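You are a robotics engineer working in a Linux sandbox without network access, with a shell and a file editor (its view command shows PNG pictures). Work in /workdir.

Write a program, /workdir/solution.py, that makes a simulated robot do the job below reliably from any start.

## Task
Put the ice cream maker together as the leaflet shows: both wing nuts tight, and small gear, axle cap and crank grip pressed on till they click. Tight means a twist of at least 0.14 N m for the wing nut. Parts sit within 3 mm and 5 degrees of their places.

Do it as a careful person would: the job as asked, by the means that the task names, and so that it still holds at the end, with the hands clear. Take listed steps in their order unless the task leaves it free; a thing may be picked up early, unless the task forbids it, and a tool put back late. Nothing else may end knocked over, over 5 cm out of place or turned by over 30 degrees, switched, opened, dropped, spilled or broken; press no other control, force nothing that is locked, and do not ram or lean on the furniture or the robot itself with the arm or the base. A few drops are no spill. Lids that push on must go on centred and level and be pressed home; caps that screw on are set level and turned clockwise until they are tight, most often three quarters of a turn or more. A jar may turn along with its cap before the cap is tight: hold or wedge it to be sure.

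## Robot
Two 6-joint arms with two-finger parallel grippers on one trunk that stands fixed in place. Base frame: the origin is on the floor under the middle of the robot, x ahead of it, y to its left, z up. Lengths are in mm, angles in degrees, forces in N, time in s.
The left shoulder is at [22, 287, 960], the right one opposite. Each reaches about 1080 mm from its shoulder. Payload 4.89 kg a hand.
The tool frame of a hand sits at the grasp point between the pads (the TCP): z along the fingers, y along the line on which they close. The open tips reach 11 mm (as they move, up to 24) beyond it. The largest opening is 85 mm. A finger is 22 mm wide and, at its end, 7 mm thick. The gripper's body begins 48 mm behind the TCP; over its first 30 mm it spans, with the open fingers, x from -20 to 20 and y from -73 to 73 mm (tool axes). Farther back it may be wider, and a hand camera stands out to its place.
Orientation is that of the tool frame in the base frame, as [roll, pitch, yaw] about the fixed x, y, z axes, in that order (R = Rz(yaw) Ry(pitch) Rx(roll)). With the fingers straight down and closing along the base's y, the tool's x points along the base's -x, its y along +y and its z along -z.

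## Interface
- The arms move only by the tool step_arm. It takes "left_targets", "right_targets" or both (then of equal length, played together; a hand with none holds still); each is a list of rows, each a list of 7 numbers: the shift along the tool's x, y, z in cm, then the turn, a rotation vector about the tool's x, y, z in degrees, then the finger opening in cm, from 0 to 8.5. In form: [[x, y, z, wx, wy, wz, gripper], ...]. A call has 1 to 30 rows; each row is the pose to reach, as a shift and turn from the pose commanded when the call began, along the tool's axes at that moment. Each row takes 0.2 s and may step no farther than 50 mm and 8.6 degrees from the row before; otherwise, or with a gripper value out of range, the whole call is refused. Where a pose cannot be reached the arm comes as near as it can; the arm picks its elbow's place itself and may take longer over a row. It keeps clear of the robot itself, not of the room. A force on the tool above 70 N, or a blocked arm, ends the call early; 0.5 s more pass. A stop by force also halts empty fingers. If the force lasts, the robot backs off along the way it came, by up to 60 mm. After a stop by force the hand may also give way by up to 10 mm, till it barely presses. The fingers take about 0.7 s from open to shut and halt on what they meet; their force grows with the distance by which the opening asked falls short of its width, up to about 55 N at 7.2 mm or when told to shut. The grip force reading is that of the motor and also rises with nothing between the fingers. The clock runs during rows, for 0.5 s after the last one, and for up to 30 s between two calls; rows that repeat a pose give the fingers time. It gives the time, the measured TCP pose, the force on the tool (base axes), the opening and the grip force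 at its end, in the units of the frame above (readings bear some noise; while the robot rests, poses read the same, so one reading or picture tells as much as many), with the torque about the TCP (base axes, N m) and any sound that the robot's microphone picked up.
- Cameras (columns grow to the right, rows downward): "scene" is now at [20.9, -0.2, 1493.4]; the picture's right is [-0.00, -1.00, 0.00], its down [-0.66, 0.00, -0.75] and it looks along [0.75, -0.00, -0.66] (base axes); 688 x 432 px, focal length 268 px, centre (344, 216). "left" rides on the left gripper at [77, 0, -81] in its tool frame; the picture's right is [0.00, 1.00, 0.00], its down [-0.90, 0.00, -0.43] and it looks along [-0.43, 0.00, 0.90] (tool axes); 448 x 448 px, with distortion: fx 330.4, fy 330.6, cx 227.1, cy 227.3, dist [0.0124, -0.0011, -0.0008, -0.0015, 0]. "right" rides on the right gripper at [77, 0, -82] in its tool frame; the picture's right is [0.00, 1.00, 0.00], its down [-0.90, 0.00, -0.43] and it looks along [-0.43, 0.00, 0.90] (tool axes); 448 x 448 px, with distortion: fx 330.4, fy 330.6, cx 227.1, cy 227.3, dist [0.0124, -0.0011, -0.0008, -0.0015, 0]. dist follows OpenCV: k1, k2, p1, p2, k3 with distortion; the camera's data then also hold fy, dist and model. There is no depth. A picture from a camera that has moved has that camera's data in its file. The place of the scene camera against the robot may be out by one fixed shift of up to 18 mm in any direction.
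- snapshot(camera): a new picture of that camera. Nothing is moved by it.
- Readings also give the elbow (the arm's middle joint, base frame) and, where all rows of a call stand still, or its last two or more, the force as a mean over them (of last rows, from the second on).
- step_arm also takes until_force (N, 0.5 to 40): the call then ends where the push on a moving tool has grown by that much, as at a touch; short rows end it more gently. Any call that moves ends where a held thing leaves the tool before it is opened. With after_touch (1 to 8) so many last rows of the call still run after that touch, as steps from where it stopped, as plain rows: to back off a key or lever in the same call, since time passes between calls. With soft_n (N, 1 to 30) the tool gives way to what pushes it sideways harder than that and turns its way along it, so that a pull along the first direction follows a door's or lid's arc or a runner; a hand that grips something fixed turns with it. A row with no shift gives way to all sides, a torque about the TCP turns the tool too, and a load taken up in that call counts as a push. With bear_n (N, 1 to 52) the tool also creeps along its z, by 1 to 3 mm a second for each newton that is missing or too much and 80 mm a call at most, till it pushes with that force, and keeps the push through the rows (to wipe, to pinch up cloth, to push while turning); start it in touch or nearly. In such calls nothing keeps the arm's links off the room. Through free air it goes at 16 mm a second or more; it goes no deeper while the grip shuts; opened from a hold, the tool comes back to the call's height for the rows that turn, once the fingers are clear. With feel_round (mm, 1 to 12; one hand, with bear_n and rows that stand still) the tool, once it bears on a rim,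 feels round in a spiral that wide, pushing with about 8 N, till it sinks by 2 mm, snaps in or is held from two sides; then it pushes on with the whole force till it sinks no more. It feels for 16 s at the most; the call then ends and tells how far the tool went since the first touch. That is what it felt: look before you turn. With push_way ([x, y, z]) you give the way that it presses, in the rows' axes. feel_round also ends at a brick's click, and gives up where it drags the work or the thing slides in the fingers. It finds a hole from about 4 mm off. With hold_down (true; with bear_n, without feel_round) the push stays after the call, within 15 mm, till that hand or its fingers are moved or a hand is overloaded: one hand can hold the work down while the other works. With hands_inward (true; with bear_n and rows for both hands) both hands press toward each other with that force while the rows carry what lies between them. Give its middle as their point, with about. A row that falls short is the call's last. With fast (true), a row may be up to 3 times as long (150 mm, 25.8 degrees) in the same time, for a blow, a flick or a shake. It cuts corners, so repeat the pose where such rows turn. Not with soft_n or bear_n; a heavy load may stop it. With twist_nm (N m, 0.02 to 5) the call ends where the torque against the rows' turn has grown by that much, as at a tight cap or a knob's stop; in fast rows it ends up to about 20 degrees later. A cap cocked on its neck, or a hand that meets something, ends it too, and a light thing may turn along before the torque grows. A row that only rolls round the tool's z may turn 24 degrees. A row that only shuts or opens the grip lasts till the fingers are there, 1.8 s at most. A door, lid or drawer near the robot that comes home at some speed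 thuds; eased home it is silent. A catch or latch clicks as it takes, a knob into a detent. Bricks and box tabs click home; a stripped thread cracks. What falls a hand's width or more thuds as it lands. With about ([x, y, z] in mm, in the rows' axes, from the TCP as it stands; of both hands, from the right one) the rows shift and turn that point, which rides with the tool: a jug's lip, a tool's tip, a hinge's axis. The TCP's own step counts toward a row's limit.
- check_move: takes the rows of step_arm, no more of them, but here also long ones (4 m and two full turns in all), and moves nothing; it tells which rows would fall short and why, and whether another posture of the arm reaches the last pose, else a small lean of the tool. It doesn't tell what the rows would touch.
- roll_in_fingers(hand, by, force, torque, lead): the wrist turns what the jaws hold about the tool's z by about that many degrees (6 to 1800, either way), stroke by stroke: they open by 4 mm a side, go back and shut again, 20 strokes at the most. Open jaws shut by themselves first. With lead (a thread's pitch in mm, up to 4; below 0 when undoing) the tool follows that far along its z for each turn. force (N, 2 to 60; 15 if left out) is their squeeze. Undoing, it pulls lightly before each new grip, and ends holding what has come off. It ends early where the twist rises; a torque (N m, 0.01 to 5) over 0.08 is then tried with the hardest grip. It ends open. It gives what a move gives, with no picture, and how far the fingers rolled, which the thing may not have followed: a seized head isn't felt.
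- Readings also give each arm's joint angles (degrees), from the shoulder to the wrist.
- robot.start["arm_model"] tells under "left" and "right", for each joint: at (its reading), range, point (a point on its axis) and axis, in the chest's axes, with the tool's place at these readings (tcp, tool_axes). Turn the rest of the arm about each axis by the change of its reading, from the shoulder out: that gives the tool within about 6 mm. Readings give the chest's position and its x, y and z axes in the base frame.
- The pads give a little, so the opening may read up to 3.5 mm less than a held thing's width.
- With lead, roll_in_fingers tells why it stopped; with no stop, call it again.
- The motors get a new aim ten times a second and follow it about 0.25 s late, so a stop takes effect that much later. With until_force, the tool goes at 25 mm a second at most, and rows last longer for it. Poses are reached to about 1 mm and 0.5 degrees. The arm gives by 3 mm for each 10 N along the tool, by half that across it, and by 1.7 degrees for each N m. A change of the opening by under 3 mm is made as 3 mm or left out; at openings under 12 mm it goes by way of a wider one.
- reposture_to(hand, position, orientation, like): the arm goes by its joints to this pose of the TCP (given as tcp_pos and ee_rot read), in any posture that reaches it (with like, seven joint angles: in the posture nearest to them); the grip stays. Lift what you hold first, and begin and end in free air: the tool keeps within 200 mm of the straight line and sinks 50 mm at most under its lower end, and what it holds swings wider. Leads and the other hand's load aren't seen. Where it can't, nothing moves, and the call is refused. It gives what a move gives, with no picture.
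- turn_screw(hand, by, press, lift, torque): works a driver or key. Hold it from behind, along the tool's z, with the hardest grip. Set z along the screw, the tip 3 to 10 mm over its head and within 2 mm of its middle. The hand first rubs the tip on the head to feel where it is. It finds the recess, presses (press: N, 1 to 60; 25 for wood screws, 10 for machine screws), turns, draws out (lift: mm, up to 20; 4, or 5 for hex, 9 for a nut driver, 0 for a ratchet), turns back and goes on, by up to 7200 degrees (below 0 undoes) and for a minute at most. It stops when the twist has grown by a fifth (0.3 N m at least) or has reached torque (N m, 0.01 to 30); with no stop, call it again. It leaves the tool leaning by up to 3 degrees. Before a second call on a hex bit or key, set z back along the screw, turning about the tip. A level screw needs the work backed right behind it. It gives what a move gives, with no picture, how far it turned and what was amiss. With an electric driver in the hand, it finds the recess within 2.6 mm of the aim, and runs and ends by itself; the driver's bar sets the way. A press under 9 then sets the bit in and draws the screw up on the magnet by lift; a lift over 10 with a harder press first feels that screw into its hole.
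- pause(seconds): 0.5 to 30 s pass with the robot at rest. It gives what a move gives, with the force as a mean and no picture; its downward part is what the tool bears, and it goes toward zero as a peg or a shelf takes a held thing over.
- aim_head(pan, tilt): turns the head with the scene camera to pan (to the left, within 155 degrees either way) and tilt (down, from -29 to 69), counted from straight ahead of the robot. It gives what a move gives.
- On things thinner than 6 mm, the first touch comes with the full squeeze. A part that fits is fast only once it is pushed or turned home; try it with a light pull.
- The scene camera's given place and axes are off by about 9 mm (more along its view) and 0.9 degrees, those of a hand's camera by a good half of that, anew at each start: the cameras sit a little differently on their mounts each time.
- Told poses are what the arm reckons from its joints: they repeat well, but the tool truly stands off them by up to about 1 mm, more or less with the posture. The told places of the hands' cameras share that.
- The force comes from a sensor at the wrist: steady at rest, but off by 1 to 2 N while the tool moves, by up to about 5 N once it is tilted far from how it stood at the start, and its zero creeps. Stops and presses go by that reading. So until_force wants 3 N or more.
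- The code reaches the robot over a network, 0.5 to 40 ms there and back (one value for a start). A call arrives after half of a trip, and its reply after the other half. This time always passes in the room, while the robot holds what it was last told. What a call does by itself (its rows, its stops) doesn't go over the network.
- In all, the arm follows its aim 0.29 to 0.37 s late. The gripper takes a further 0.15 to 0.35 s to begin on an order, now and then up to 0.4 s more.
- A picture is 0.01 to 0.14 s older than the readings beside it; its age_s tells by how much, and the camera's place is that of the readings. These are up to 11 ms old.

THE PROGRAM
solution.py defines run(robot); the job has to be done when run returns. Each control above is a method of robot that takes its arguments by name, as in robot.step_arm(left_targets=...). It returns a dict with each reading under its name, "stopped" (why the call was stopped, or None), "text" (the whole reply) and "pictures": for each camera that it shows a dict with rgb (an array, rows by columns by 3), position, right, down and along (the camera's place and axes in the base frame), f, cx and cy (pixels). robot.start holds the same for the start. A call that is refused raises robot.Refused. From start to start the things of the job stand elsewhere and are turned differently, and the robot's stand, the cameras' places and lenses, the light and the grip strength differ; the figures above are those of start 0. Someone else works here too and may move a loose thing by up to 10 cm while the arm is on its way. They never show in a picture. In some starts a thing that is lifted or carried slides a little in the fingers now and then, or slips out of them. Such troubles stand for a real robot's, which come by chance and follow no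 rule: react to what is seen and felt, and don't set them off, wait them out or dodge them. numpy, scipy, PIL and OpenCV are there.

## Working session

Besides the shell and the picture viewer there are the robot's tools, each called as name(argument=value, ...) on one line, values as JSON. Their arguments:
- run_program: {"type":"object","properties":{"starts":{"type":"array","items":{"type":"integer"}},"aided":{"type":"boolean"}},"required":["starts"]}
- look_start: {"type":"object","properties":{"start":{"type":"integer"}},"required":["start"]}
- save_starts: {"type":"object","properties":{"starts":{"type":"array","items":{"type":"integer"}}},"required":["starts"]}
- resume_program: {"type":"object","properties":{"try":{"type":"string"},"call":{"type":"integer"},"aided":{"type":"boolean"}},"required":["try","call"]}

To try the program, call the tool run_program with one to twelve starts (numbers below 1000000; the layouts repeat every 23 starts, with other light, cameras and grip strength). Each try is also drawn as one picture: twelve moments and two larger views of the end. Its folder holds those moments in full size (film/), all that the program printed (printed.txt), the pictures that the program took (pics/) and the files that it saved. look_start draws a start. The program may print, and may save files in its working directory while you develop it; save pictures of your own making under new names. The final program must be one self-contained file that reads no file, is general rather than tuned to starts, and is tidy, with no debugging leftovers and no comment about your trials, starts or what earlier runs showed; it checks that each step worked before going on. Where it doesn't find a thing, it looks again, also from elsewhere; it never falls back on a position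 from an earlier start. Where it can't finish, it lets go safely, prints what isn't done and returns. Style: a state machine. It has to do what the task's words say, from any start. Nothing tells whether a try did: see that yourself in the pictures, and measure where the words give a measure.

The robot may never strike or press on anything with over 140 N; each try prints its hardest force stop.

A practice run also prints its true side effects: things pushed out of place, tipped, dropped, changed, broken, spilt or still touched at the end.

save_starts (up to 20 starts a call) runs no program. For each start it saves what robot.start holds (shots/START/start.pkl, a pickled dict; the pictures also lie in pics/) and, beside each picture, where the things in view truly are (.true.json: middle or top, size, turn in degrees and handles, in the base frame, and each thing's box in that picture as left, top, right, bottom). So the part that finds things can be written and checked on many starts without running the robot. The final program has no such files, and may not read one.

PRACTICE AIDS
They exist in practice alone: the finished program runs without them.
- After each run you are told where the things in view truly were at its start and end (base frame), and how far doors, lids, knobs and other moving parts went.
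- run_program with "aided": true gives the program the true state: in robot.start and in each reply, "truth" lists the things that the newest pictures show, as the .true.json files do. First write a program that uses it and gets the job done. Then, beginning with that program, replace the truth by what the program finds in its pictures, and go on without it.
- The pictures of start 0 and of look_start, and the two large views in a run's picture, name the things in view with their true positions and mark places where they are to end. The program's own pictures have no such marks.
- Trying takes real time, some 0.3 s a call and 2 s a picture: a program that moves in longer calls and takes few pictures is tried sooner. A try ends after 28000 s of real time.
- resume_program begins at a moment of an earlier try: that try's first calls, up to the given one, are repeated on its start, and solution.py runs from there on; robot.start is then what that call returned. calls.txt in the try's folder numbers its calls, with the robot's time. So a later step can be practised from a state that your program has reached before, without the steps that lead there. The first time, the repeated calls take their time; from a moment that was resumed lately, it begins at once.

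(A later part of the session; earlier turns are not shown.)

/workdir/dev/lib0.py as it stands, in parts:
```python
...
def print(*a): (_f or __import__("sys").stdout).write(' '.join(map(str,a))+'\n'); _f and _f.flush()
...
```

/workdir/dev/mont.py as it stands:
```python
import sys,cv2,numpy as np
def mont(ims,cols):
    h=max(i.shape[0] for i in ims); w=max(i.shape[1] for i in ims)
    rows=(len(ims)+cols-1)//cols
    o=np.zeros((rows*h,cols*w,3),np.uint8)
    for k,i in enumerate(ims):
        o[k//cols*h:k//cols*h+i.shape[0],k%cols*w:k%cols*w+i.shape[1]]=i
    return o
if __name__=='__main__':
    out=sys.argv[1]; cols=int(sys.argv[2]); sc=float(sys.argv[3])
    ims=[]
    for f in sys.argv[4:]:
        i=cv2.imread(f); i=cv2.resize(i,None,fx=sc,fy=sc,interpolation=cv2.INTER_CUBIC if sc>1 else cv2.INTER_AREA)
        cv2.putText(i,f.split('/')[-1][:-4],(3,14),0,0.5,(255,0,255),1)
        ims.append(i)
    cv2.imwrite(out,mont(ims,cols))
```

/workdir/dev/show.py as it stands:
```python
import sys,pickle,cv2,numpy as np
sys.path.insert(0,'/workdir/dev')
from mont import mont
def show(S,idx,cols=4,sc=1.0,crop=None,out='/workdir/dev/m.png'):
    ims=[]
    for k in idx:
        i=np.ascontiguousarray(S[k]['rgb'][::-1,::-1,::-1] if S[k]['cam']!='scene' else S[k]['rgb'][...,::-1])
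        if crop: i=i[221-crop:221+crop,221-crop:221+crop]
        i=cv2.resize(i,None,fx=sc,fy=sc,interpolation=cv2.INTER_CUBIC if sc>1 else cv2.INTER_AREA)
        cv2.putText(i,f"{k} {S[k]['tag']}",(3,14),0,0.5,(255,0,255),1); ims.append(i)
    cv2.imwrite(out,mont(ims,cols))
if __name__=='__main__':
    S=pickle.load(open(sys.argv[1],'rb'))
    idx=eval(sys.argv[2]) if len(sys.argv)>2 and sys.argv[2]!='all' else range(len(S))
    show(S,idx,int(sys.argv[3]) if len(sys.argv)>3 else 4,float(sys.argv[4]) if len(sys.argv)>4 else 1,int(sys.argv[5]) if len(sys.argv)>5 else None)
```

```bash
cd /workdir; cat runs/016_start27/log.txt | cut -c1-420
```

```text
[465.2] grip p[876.3,379.6,786.0] r[-180.0,15.1,164.8] F[-0.5,-0.3,1.2] T[0.08,-0.04,0.01] w24.1 gf54.5 el75.1  
[470.8] move p[892.9,2.1,939.2] r[179.7,15.0,164.9] F[-0.4,-0.2,1.3] T[0.05,-0.02,-0.01] w24.1 gf54.5 el31.4  
   truth wheel spacer [899.0, 1.0, 917.0] 116.0 0 [912.0, 921.0]
expect z 903.2957881572135
[472.5] down p[892.7,2.4,932.8] r[179.7,15.0,164.9] F[-0.7,0.3,2.3] T[-0.01,-0.02,0.01] w24.1 gf54.7 el32.3 in row 5 (left hand): the force on the tool changed by as much as w 
   truth wheel spacer [898.0, 1.0, 910.0] 116.0 0 [906.0, 915.0]
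[478.6] feel p[890.6,1.1,902.8] r[179.9,15.4,165.0] F[-0.5,0.0,2.6] T[0.04,0.01,0.0] w24.1 gf54.6 el36.7 in row 3 (left hand): it sank and bears again,or is held from two  ['the left tool went since the first touch: [-1.9,-1.3,-29.8]']
   truth wheel spacer [896.0, 0.0, 880.0] 116.0 0 [876.0, 885.0]
   truth ice cream maker tub [839.0, 1.0, 824.0] -91.0 0 [759.0, 889.0]
[480.2] grip p[890.6,1.1,902.8] r[179.9,15.4,165.0] F[-0.3,0.0,2.0] T[0.03,0.01,0.01] w36.3 gf0.1 el36.7  
[481.3] shift p[891.0,0.8,962.2] r[179.9,15.4,165.0] F[-0.1,-0.1,1.0] T[0.05,-0.02,-0.03] w36.3 gf0.1 el29.9  
   truth wheel spacer [896.0, 0.0, 880.0] 116.0 0 [876.0, 885.0]
[484.1] move p[649.7,300.2,1000.9] r[179.9,0.1,-179.9] F[-0.1,-0.2,1.7] T[0.07,-0.01,0.0] w36.3 gf0.0 el93.0  
[493.6] grip p[829.5,-382.9,785.6] r[-180.0,9.8,-162.2] F[-0.4,1.0,1.4] T[-0.14,-0.06,-0.03] w35.1 gf53.8 el81.0  
[499.2] move p[834.3,0.9,927.6] r[-179.8,9.7,179.9] F[-1.3,0.8,0.4] T[-0.1,-0.19,-0.03] w35.1 gf53.6 el42.7  
   truth small gear [837.0, 2.0, 906.0] -179.0 0 [901.0, 911.0]
expect z 911.3218152434258
[500.7] down p[834.6,0.9,921.6] r[-179.8,9.7,179.9] F[-1.5,0.7,2.1] T[-0.08,-0.21,-0.02] w35.1 gf53.6 el43.2 in row 5 (right hand): the force on the tool changed by as much as  
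   truth small gear [837.0, 2.0, 900.0] -179.0 0 [895.0, 905.0]
[508.4] feel p[837.6,-0.9,912.9] r[179.8,9.7,179.8] F[-1.2,0.4,2.7] T[0.0,-0.16,-0.01] w35.1 gf54.2 el43.7 in row 3 (right hand): it sank and bears again,or is held from two ['the right tool went since the first touch: [2.8,-1.9,-8.6]']
   truth small gear [841.0, 0.0, 891.0] -179.0 0 [886.0, 896.0]
   truth ice cream maker tub [839.0, 1.0, 824.0] -91.0 0 [759.0, 889.0]
[510.0] bear15 p[838.0,-0.5,912.4] r[179.6,10.0,179.8] F[-2.0,0.1,14.7] T[0.03,-0.05,-0.01] w35.1 gf53.7 el43.9  
[511.7] bear30 p[838.1,-0.4,912.1] r[179.6,10.6,179.8] F[-1.9,-0.3,29.1] T[-0.04,-0.14,-0.02] w35.1 gf54.3 el44.7  
[513.3] bear45 p[838.6,-0.4,906.0] r[179.5,11.0,179.8] F[-2.9,1.1,37.9] T[-0.12,-0.13,-0.03] w35.1 gf53.2 el45.7  ['heard: snap']
   truth small gear [841.0, 1.0, 890.0] -179.0 1 [885.0, 895.0]
   truth ice cream maker tub [840.0, 1.0, 824.0] -91.0 0 [759.0, 889.0]
[515.6] grip p[838.3,-0.5,905.6] r[179.4,10.9,179.8] F[-0.3,0.2,0.6] T[-0.02,-0.04,-0.01] w45.5 gf0.1 el46.0  
[516.7] shift p[838.9,-0.4,943.4] r[180.0,9.7,179.9] F[-0.9,0.6,1.2] T[-0.06,-0.12,-0.03] w45.5 gf0.1 el40.1  
   truth small gear [840.0, 1.0, 890.0] -179.0 0 [885.0, 895.0]
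[527.3] grip p[737.1,-180.4,798.0] r[-180.0,27.6,-179.7] F[-1.7,0.3,1.0] T[0.0,-0.19,-0.04] w8.1 gf54.3 el102.9  
[532.4] move p[920.2,0.5,951.9] r[-179.7,27.7,179.9] F[-2.6,1.1,0.6] T[-0.13,-0.32,-0.08] w8.1 gf55.0 el36.7  
   truth crank wheel [898.0, 2.0, 928.0] -90.0 0 [912.0, 943.0]
expect z 924.7661278087564
[534.1] down p[920.2,0.7,944.4] r[-179.7,27.7,179.9] F[-1.9,1.2,2.2] T[-0.11,-0.12,-0.08] w8.1 gf54.5 el37.4 in row 6 (right hand): the force on the tool changed by as much as  
   truth crank wheel [898.0, 2.0, 921.0] -90.0 0 [905.0, 936.0]
[538.1] feel p[920.4,-0.5,932.1] r[-179.7,27.2,-179.6] F[-2.8,-0.3,1.2] T[-0.03,-0.33,-0.03] w8.1 gf54.7 el38.0 in row 3 (right hand): it sank and bears again,or is held from two ['the right tool went since the first touch: [0.2,-1.3,-11.8]']
   truth crank wheel [898.0, 0.0, 912.0] -89.0 7 [892.0, 933.0]
   truth ice cream maker tub [840.0, 1.0, 824.0] -91.0 0 [759.0, 889.0]
[539.3] down p[920.4,-0.5,932.1] r[-179.7,27.2,-179.6] F[-2.6,0.0,1.8] T[0.0,-0.32,-0.03] w8.1 gf54.7 el38.0 in row 3 (right hand): the force on the tool changed by as much as  
   truth crank wheel [898.0, 0.0, 912.0] -89.0 7 [892.0, 933.0]
[540.8] grip p[920.4,-0.5,932.0] r[-179.7,27.2,-179.6] F[-2.2,0.3,1.3] T[-0.02,-0.25,-0.03] w24.4 gf0.2 el38.0  
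[541.8] shift p[920.2,-0.5,991.5] r[-179.7,27.1,-179.6] F[-2.0,0.6,0.7] T[-0.07,-0.28,-0.06] w24.4 gf0.0 el31.9  
   truth crank wheel [897.0, -1.0, 900.0] -86.0 0 [885.0, 915.0]
   truth small gear [840.0, 1.0, 890.0] -179.0 0 [885.0, 895.0]
[551.5] grip p[674.1,-286.6,787.4] r[-179.9,17.8,-164.9] F[-1.2,0.1,1.3] T[-0.03,-0.17,-0.04] w17.8 gf54.8 el114.4  
[556.9] move p[891.9,-3.9,941.2] r[179.8,17.9,-165.0] F[-1.8,1.1,1.7] T[-0.15,-0.21,-0.1] w17.8 gf55.1 el37.9  
   truth axle cap [897.0, -1.0, 921.0] -90.0 0 [913.0, 929.0]
expect z 923.8243935049495
[558.7] down p[891.6,-3.8,933.4] r[179.8,17.9,-165.0] F[-0.8,0.9,1.0] T[-0.1,-0.08,-0.05] w17.8 gf54.6 el38.7 in row 6 (right hand): the force on the tool changed by as much as  
   truth axle cap [897.0, -1.0, 913.0] -90.0 0 [905.0, 921.0]
[570.0] feel p[893.1,-11.1,925.1] r[-179.8,19.0,-165.7] F[9.0,-2.7,8.1] T[-0.05,-0.33,-0.05] w17.8 gf55.1 el41.8  ['the right tool went since the first touch: [1.6,-7.6,0.0]']
   truth axle cap [899.0, -9.0, 905.0] -91.0 1 [897.0, 913.0]
   truth ice cream maker tub [843.0, -2.0, 824.0] -96.0 0 [759.0, 889.0]
[571.6] bear15 p[892.7,-11.1,924.9] r[-179.9,19.3,-165.7] F[9.6,-1.7,14.7] T[-0.01,-0.39,-0.04] w17.8 gf54.7 el42.4  
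[573.3] bear30 p[892.6,-11.1,924.0] r[-179.8,19.9,-165.7] F[7.1,-4.1,29.0] T[0.09,-0.43,0.0] w17.8 gf54.4 el43.3  ['heard: snap']
   truth axle cap [899.0, -8.0, 903.0] -91.0 2 [895.0, 912.0]
   truth ice cream maker tub [842.0, -2.0, 824.0] -96.0 0 [759.0, 889.0]
[575.6] grip p[892.7,-11.1,924.1] r[-179.8,19.6,-165.7] F[-0.8,-1.0,1.2] T[0.12,-0.1,0.03] w30.3 gf0.0 el43.1  
[576.6] shift p[890.3,-9.4,965.1] r[179.9,18.1,-165.8] F[-1.4,0.6,-0.1] T[-0.07,-0.22,-0.06] w30.3 gf0.1 el37.2  
   truth axle cap [899.0, -8.0, 904.0] -91.0 0 [896.0, 912.0]
{'name': 'crank grip', 'centre': [700.0, -334.0, 770.0], 'size': [23.0, 23.0, 36.0], 'yaw': -106.0, 'tilt': 85, 'foot_top_z': [753.0, 787.0]}
{'name': 'crank wheel', 'centre': [899.0, -8.0, 900.0], 'size': [89.0, 89.0, 30.0], 'yaw': -92.0, 'tilt': 0, 'foot_top_z': [885.0, 915.0]}
[586.3] grip p[717.4,-335.7,785.8] r[-179.8,-34.7,173.8] F[1.3,-0.1,1.6] T[-0.01,0.09,0.01] w22.6 gf54.3 el59.7  
   truth crank grip [700.0, -334.0, 974.0] -104.0 85 [958.0, 991.0]
[592.6] move p[916.7,-12.1,956.8] r[179.9,51.0,-170.3] F[-3.8,1.3,1.0] T[-0.13,-0.32,-0.22] w22.6 gf54.4 el62.7  
   truth crank grip [931.0, -9.0, 938.0] -145.0 3 [919.0, 956.0]
expect z 931.7334543733671
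[595.5] down p[916.5,-11.7,935.7] r[179.9,51.0,-170.2] F[-3.5,1.0,0.2] T[-0.11,-0.38,-0.2] w22.6 gf54.5 el63.2 in row 11 (right hand): the force on the tool changed by as much as 
   truth crank grip [930.0, -9.0, 916.0] -145.0 3 [898.0, 935.0]
[599.0] feel p[916.1,-10.8,932.0] r[179.7,51.5,-170.5] F[-4.1,1.7,2.2] T[0.1,-0.3,-0.12] w22.6 gf54.8 el63.5 in row 3 (right hand): it sank and bears again,or is held from two ['the right tool went since the first touch: [-0.4,0.8,-0.7]','heard: snap']
   truth crank grip [930.0, -8.0, 913.0] -145.0 3 [894.0, 932.0]
   truth ice cream maker tub [842.0, -2.0, 824.0] -96.0 0 [759.0, 889.0]
[600.7] bear15 p[917.1,-11.6,930.5] r[179.5,52.2,-170.8] F[-2.7,1.8,12.9] T[0.06,-0.47,-0.28] w22.6 gf54.7 el63.5  
[602.3] bear30 p[919.0,-12.4,926.4] r[179.7,53.5,-170.8] F[5.1,1.6,26.2] T[0.01,-0.81,-0.27] w22.6 gf54.3 el63.6  ['heard: pop']
   truth crank grip [933.0, -9.0, 910.0] -145.0 8 [890.0, 930.0]
   truth ice cream maker tub [842.0, -2.0, 824.0] -96.0 0 [759.0, 889.0]
[604.2] grip p[919.8,-12.4,926.0] r[179.7,53.3,-170.9] F[-3.5,0.5,1.0] T[-0.06,-0.3,-0.14] w33.7 gf0.2 el63.4  
[605.2] shift p[918.9,-10.5,969.2] r[-179.8,51.5,-170.1] F[-2.9,0.9,-0.2] T[-0.08,-0.38,-0.19] w33.7 gf0.0 el61.8  
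   truth crank grip [930.0, -9.0, 913.0] -145.0 0 [895.0, 931.0]
   truth cream can [843.0, -2.0, 810.0] 17.0 0 [771.0, 849.0]
   truth dasher [843.0, -2.0, 835.0] -94.0 0 [774.0, 895.0]
   truth can cover [843.0, -2.0, 854.0] -95.0 0 [843.0, 864.0]
   truth gear bridge [863.0, -5.0, 886.0] -96.0 0 [867.0, 906.0]
   truth flanged bush [843.0, -2.0, 876.0] 120.0 0 [868.0, 885.0]
   truth wheel spacer [898.0, -8.0, 880.0] 112.0 0 [876.0, 885.0]
   truth crank wheel [899.0, -8.0, 900.0] -91.0 0 [885.0, 915.0]
   truth wing nut [834.0, -75.0, 885.0] -161.0 0 [876.0, 894.0]
   truth wing nut [850.0, 71.0, 885.0] -99.0 0 [876.0, 894.0]
   truth small gear [843.0, -2.0, 890.0] 176.0 0 [885.0, 895.0]
   truth axle cap [899.0, -8.0, 905.0] -103.0 0 [897.0, 913.0]
   truth crank grip [930.0, -9.0, 913.0] -145.0 0 [895.0, 931.0]
   truth ice cream maker tub [842.0, -2.0, 824.0] -96.0 0 [759.0, 889.0]
   truth ice cream maker leaflet [1117.0, -5.0, 883.0] -105.0 0 [750.0, 1015.0]
   truth ice cream maker work board [790.0, 0.0, 774.0] -90.0 0 [750.0, 799.0]
[608.1] move p[648.6,-299.9,1019.5] r[179.9,0.2,179.7] F[-0.6,1.0,1.6] T[-0.12,-0.08,-0.02] w33.7 gf0.0 el91.5  
```

```bash
cd /workdir
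python - <<'EOF'
import pickle,cv2,numpy as np
S=pickle.load(open('/workdir/runs/016_start27/shots.pkl','rb'))
print([(i,s['tag']) for i,s in enumerate(S)])
EOF
python dev/show.py runs/016_start27/shots.pkl "[1,6,12,16,18,22,25,29]" 4 1.0
```

```text
[(0, 'over'), (1, 'spacer'), (2, 'spacer'), (3, 'spacer'), (4, 'spacer'), (5, 'over'), (6, 'small gear'), (7, 'small gear'), (8, 'small gear'), (9, 'small gear'), (10, 'small gear'), (11, 'over'), (12, 'crank wheel'), (13, 'crank wheel'), (14, 'crank wheel'), (15, 'crank wheel'), (16, 'crank wheel'), (17, 'over'), (18, 'cap'), (19, 'cap'), (20, 'cap'), (21, 'cap'), (22, 'cap'), (23, 'over'), (24, 'grip'), (25, 'grip'), (26, 'grip'), (27, 'grip'), (28, 'grip'), (29, 'grip')]
```

View /workdir/dev/m.png

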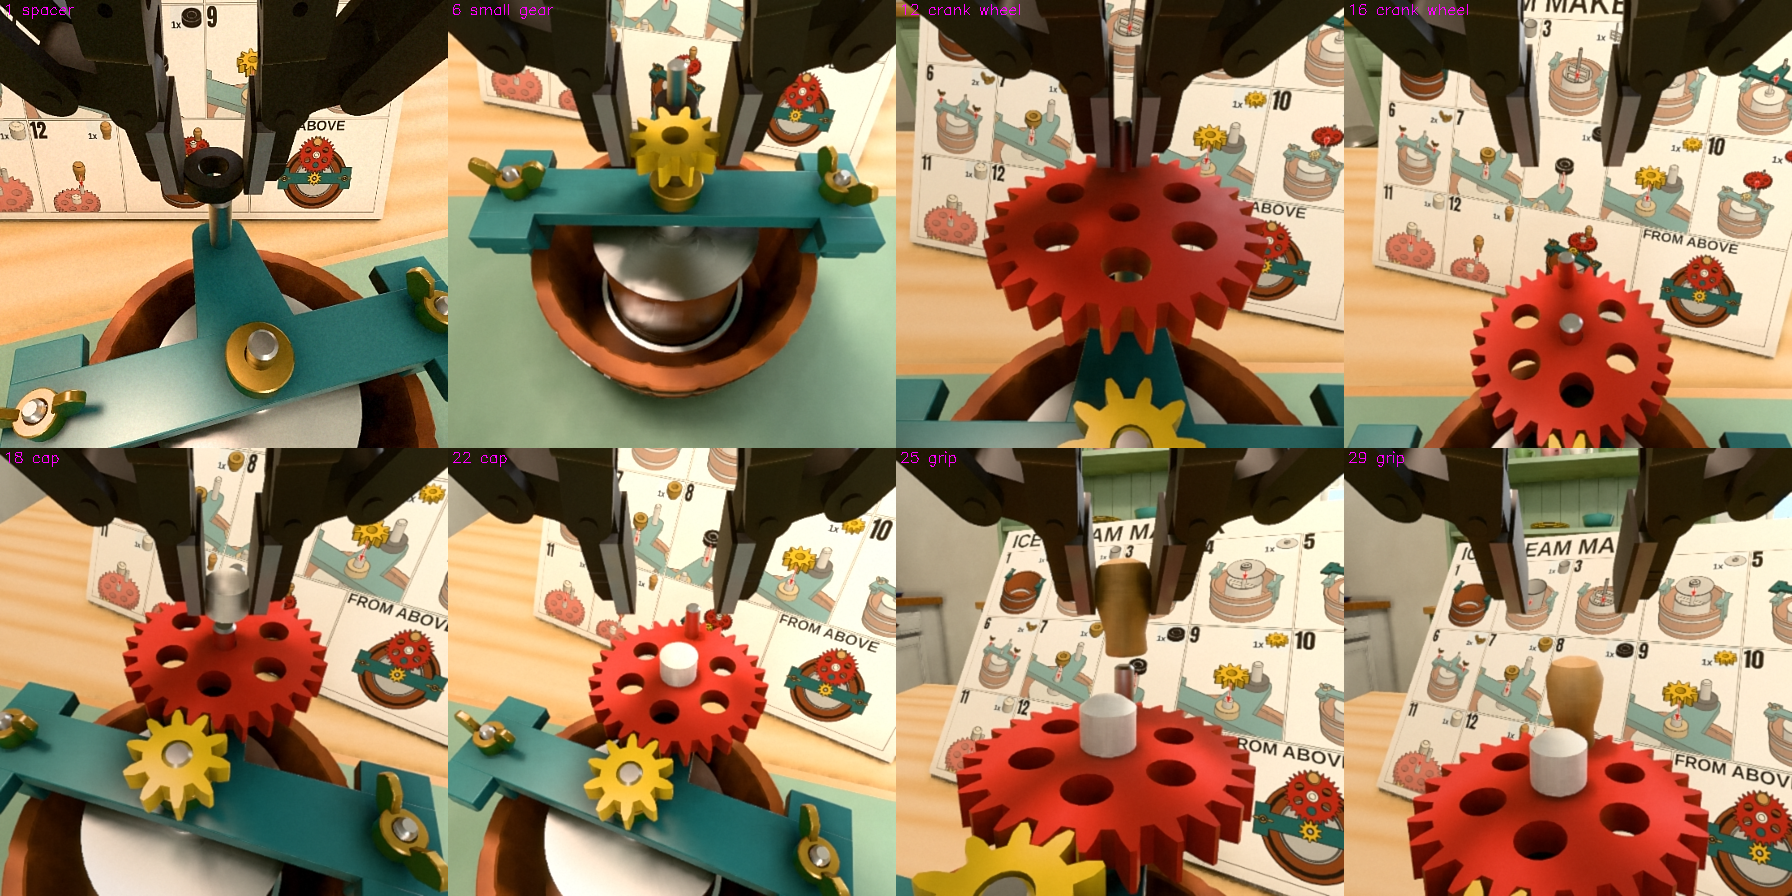

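```bash
cd /workdir && ls -la . dev src runs
```

```text
.:
total 48
drwxr-xr-x  8 agent agent 4096 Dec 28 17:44 .
drwxr-xr-x 22 root  root  4096 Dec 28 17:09 ..
drwxr-xr-x  2 agent agent 4096 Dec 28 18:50 dev
drwxr-xr-x  2 agent agent 4096 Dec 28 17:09 pics
drwxr-xr-x 17 agent agent 4096 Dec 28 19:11 runs
drwxr-xr-x 42 agent agent 4096 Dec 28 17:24 shots
-rw-r--r--  1 agent agent 9065 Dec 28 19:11 solution.py
drwxr-xr-x  2 agent agent 4096 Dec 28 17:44 src
drwxr-xr-x  3 agent agent 4096 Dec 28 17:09 start0

dev:
total 8280
drwxr-xr-x 2 agent agent    4096 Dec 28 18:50 .
drwxr-xr-x 8 agent agent    4096 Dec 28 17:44 ..
-rw-r--r-- 1 agent agent    1970 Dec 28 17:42 ba.py
-rw-r--r-- 1 agent agent    1690 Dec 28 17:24 base0.py
-rw-r--r-- 1 agent agent    2877 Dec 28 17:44 g1.py
-rw-r--r-- 1 agent agent    2604 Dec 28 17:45 g2.py
-rw-r--r-- 1 agent agent    1003 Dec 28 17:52 g3.py
-rw-r--r-- 1 agent agent    2876 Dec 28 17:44 geo.py
-rw-r--r-- 1 agent agent     133 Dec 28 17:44 head.py
-rw-r--r-- 1 agent agent    5029 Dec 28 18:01 lib0.py
-rw-r--r-- 1 agent agent 2494287 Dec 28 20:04 m.png
-rw-r--r-- 1 agent agent 1882505 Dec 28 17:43 m1.png
-rw-r--r-- 1 agent agent 4033388 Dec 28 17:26 m2.png
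-rw-r--r-- 1 agent agent    1941 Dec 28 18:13 mock.py
-rw-r--r-- 1 agent agent     682 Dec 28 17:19 mont.py
-rw-r--r-- 1 agent agent     879 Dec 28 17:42 show.py
-rw-r--r-- 1 agent agent     491 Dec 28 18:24 truth.py
-rw-r--r-- 1 agent agent    1393 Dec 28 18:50 x0.py

runs:
total 68
drwxr-xr-x 17 agent agent 4096 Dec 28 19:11 .
drwxr-xr-x  8 agent agent 4096 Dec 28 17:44 ..
drwxr-xr-x  4 agent agent 4096 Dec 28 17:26 003_start0
drwxr-xr-x  4 agent agent 4096 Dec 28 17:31 004_start4
drwxr-xr-x  4 agent agent 4096 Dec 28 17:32 005_start4
drwxr-xr-x  4 agent agent 4096 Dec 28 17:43 006_start4
drwxr-xr-x  4 agent agent 4096 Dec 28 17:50 007_start27
drwxr-xr-x  4 agent agent 4096 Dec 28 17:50 007_start4
drwxr-xr-x  4 agent agent 4096 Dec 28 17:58 008_start27
drwxr-xr-x  4 agent agent 4096 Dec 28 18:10 009_start27
drwxr-xr-x  4 agent agent 4096 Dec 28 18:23 010_start27
drwxr-xr-x  4 agent agent 4096 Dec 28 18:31 011_start27
drwxr-xr-x  4 agent agent 4096 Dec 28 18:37 012_start27
drwxr-xr-x  4 agent agent 4096 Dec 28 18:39 013_start27
drwxr-xr-x  4 agent agent 4096 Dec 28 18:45 014_start27
drwxr-xr-x  4 agent agent 4096 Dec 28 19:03 015_start27
drwxr-xr-x  4 agent agent 4096 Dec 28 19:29 016_start27

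src:
total 24
drwxr-xr-x 2 agent agent 4096 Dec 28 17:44 .
drwxr-xr-x 8 agent agent 4096 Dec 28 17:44 ..
-rw-r--r-- 1 agent agent 4318 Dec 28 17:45 10_geometry.py
-rw-r--r-- 1 agent agent 6526 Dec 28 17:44 30_vision.py
```

```bash
cd /workdir && cat src/10_geometry.py src/30_vision.py
```

```text
# ---------------------------------------------------------------- geometry

UP = np.array([0.0, 0.0, 1.0])


def unit(v):
    v = np.asarray(v, float)
    return v / np.maximum(np.linalg.norm(v, axis=-1, keepdims=True), 1e-12)


def turn(axis, degrees):
    """Rotation matrix about an axis."""
    return Rotation.from_rotvec(unit(axis) * degrees, degrees=True).as_matrix()


def rotvec(matrix):
    return Rotation.from_matrix(matrix).as_rotvec(degrees=True)


def angle_between(a, b):
    return np.degrees(np.arccos(np.clip(unit(a) @ unit(b), -1, 1)))


def swing(a, b):
    """The shortest rotation that takes direction a to direction b."""
    axis = np.cross(a, b)
    if np.linalg.norm(axis) < 1e-9:
        axis = np.cross(a, (0.3, 0.5, 0.8))
    return turn(axis, angle_between(a, b))


def heading(v):
    return np.degrees(np.arctan2(v[1], v[0]))


def wrap(degrees, period=360.0):
    return (degrees + period / 2) % period - period / 2


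def frame(position=(0, 0, 0), rotation=np.eye(3)):
    pose = np.eye(4)
    pose[:3, :3], pose[:3, 3] = rotation, position
    return pose


def inverse(pose):
    return frame(-pose[:3, :3].T @ pose[:3, 3], pose[:3, :3].T)


def apply(pose, points):
    return np.asarray(points, float) @ pose[:3, :3].T + pose[:3, 3]


def shifted(pose, shift):
    return frame(pose[:3, 3] + shift, pose[:3, :3])


def turned(pose, rotation, about):
    return frame(about + rotation @ (pose[:3, 3] - about), rotation @ pose[:3, :3])


def tilt_of(pose):
    return angle_between(pose[:3, 2], UP)


def circle(radius, count=24):
    a = np.arange(count) * 2 * np.pi / count
    return radius * np.c_[np.cos(a), np.sin(a)]


def loft(rings, closed=False):
    """Vertices and triangles of the skin over rings of equally many points."""
    rings = np.asarray(rings, float)
    count, n = rings.shape[:2]
    i, j = np.arange(n), (np.arange(n) + 1) % n
    faces = []
    for k in range(count if closed else count - 1):
        a, b = k * n, (k + 1) % count * n
        faces += [np.c_[a + i, a + j, b + j], np.c_[a + i, b + j, b + i]]
    vertices = rings.reshape(-1, 3)
    if not closed:
        low, top = np.full(n, len(vertices)), (count - 1) * n
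        faces += [np.c_[low, j, i], np.c_[low + 1, top + i, top + j]]
        vertices = np.vstack([vertices, rings[0].mean(0), rings[-1].mean(0)])
    return vertices, np.vstack(faces)


def lathe(profile, at=(0, 0), closed=False, count=24):
    """A round solid from (radius, height) pairs that run up its outside."""
    return loft([np.c_[circle(r, count) + at, np.full(count, z)] for r, z in profile], closed)


def rod(radius, low, high, at=(0, 0), count=16):
    return lathe([(radius, low), (radius, high)], at, count=count)


def prism(outline, low, high, hub=None):
    """A solid over a counter-clockwise outline that is star-shaped about the hub or its mean."""
    vertices, faces = loft([np.c_[outline, np.full(len(outline), z)] for z in (low, high)])
    if hub is not None:
        vertices[-2:, :2] = hub
    return vertices, faces


def box(x, y, z):
    (x0, x1), (y0, y1) = sorted(x), sorted(y)
    return prism([(x0, y0), (x1, y0), (x1, y1), (x0, y1)], *z)


def placed(solid, pose):
    return apply(pose, solid[0]), solid[1]


class Shape:
    """A union of solids, with the edges that can show as lines in a picture."""

    def __init__(self, *solids):
        starts = np.cumsum([0] + [len(v) for v, _ in solids])
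        self.vertices = np.vstack([v for v, _ in solids])
        self.faces = np.vstack([f + s for (_, f), s in zip(solids, starts)])
        a, b, c = self.vertices[self.faces.T]
        self.normals = unit(np.cross(b - a, c - a))
        pairs = np.sort(np.vstack([self.faces[:, k] for k in ([0, 1], [1, 2], [2, 0])]), axis=1)
        order = np.lexsort(pairs.T)
        sides = (order % len(self.faces)).reshape(-1, 2)
        bend = np.einsum('ij,ij->i', *self.normals[sides.T])
        bent = bend < 0.9999
        self.edges, self.sides, self.sharp = pairs[order[::2]][bent], sides[bent], bend[bent] < 0.72
        self.middle = (self.vertices.min(0) + self.vertices.max(0)) / 2
        self.radius = np.linalg.norm(self.vertices - self.middle, axis=1).max()

    def facing(self, eye):
        return np.einsum('ij,ij->i', self.normals, eye - self.vertices[self.faces[:, 0]]) > 0
# ---------------------------------------------------------------- pictures and outline fitting

class View:
    """A picture with its camera's pose; blockers are (shape, pose) pairs that may hide things."""

    def __init__(self, picture, pose, blockers=()):
        self.picture, self.pose, self.blockers = picture, pose, list(blockers)
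        self.rgb = np.asarray(picture['rgb'], np.float32)
        self.focal = np.array([picture['f'], picture.get('fy', picture['f'])], float)
        self.centre = np.array([picture['cx'], picture['cy']], float)
        self.lens = np.array(picture.get('dist', np.zeros(5)), float)
        self.size = np.array(self.rgb.shape[1::-1])
        self.smooth = cv2.GaussianBlur(self.rgb, (0, 0), 0.6)

    @property
    def eye(self):
        return self.pose[:3, 3]

    def project(self, points):
        """Pixels and depths of points in the base frame."""
        local = (np.asarray(points, float) - self.eye) @ self.pose[:3, :3]
        depth = np.maximum(local[..., 2], 1.0)
        x, y = local[..., 0] / depth, local[..., 1] / depth
        k1, k2, p1, p2, _ = self.lens
        near = x * x + y * y < 2
        r2 = near * (x * x + y * y)
        gain = 1 + r2 * (k1 + k2 * r2)
        u = x * gain + near * (2 * p1 * x * y + p2 * (r2 + 2 * x * x))
        v = y * gain + near * (2 * p2 * x * y + p1 * (r2 + 2 * y * y))
        return np.stack([u, v], -1) * self.focal + self.centre, depth

    def rays(self, pixels):
        """Directions through pixels, in the camera's axes."""
        matrix = np.array([[self.focal[0], 0, self.centre[0]], [0, self.focal[1], self.centre[1]], [0, 0, 1]])
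        flat = cv2.undistortPoints(np.asarray(pixels, float).reshape(-1, 1, 2), matrix, self.lens)[:, 0]
        return np.c_[flat, np.ones(len(flat))]

    def on_level(self, pixels, height):
        """Where the rays through pixels meet a level plane."""
        rays = self.rays(pixels) @ self.pose[:3, :3].T
        return self.eye + rays * ((height - self.eye[2]) / np.minimum(rays[:, 2], -1e-3))[:, None]

    def inside(self, pixels, margin=3):
        return np.all((pixels > margin) & (pixels < self.size - 1 - margin), axis=-1)

    def sample(self, pixels):
        pixels = pixels.astype(np.float32)
        return cv2.remap(self.smooth, pixels[..., 0], pixels[..., 1], cv2.INTER_CUBIC,
                         borderMode=cv2.BORDER_REPLICATE)

    def hidden(self, points, things):
        """Which points lie behind a face of the given (shape, pose) pairs."""
        rays = points - self.eye
        length = np.linalg.norm(rays, axis=1)
        rays = rays / length[:, None]
        covered = np.zeros(len(points), bool)
        for shape, pose in things:
            to_middle = apply(pose, shape.middle) - self.eye
            along = np.clip(rays @ to_middle, 0, length)
            close = np.linalg.norm(rays * along[:, None] - to_middle, axis=1) < shape.radius
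            close = np.flatnonzero(close & ~covered)
            if len(close) == 0:
                continue
            eye = apply(inverse(pose), self.eye)
            front = shape.facing(eye)
            a, b, c = shape.vertices[shape.faces[front].T] - eye
            local = rays[close] @ pose[:3, :3]
            ray, face = np.nonzero((local @ np.cross(a, b).T < 0) & (local @ np.cross(b, c).T < 0)
                                   & (local @ np.cross(c, a).T < 0))
            normal = shape.normals[front][face]
            reach = np.einsum('ij,ij->i', normal, a[face]) / np.einsum('ij,ij->i', normal, local[ray])
            covered[close[ray[reach < length[close[ray]] - 0.4]]] = True
        return covered

    def outline(self, shape, pose, count=160):
        """Points on the lines that a shape would show: places, pixels, normals in the picture."""
        front = shape.facing(apply(inverse(pose), self.eye))[shape.sides]
        lines = shape.edges[(front[:, 0] != front[:, 1]) | (shape.sharp & front[:, 0])]
        ends = apply(pose, shape.vertices)[lines]
        pixels, _ = self.project(ends)
        step = pixels[:, 1] - pixels[:, 0]
        length = np.clip(np.linalg.norm(step, axis=1), 1e-6, 500)
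        total = np.cumsum(length)
        count = int(min(count, total[-1] / 1.5)) + 1
        spot = (np.arange(count) + 0.5) * total[-1] / count
        line = np.searchsorted(total, spot)
        share = 1 - (total[line] - spot) / length[line]
        points = ends[line, 0] + share[:, None] * (ends[line, 1] - ends[line, 0])
        pixels, depth = self.project(points)
        keep = self.inside(pixels) & (depth > 20)
        keep[keep] = ~self.hidden(points[keep], [(shape, pose)] + self.blockers)
        return points[keep], pixels[keep], unit(step[line[keep]][:, ::-1] * (1, -1))

    def edge_profile(self, pixels, normals, reach):
        """Offsets along the normals, and how strongly a line runs across each offset."""
        offsets = np.arange(-2 * reach - 1, 2 * reach + 2) / 2
        spots = pixels[:, None] + offsets[:, None] * normals[:, None]
        side = normals[:, None, ::-1] * (0.8, -0.8)
        one, other = self.sample(spots + side), self.sample(spots - side)
        mean = (one + other) / 2
        across = np.linalg.norm(mean[:, 2:] - mean[:, :-2], axis=2)
        lengthwise = np.linalg.norm(one - other, axis=2)[:, 1:-1] / 1.6
        return offsets[1:-1], np.maximum(across - lengthwise, 0) / (mean[:, 1:-1].mean(axis=2) + 40)

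    def edges_near(self, pixels, normals, reach):
        """For each outline point, the offset of the likeliest edge and its trust from 0 to 1."""
        offsets, strength = self.edge_profile(pixels, normals, reach)
        before, here, after = strength[:, :-2], strength[:, 1:-1], strength[:, 2:]
        trust = (here >= before) * (here >= after) * here ** 2 / (here ** 2 + 0.07 ** 2)
        best = np.argmax(trust * here ** 0.3 * np.exp(-(offsets[1:-1] / reach) ** 2), axis=1)
        before, here, after, trust = (a[np.arange(len(best)), best] for a in (before, here, after, trust))
        nudge = 0.25 * (after - before) / np.maximum(2 * here - before - after, 1e-6)
        return offsets[1:-1][best] + np.clip(nudge, -0.25, 0.25), trust

    def gradient(self, points, normals):
        """How far each point's pixel goes along its normal for a shift of the point."""
        local = (points - self.eye) @ self.pose[:3, :3]
        slope = np.c_[normals, -np.einsum('ij,ij->i', normals, local[:, :2]) / local[:, 2]]
        return slope * (self.focal[0] / local[:, 2:]) @ self.pose[:3, :3].T
```

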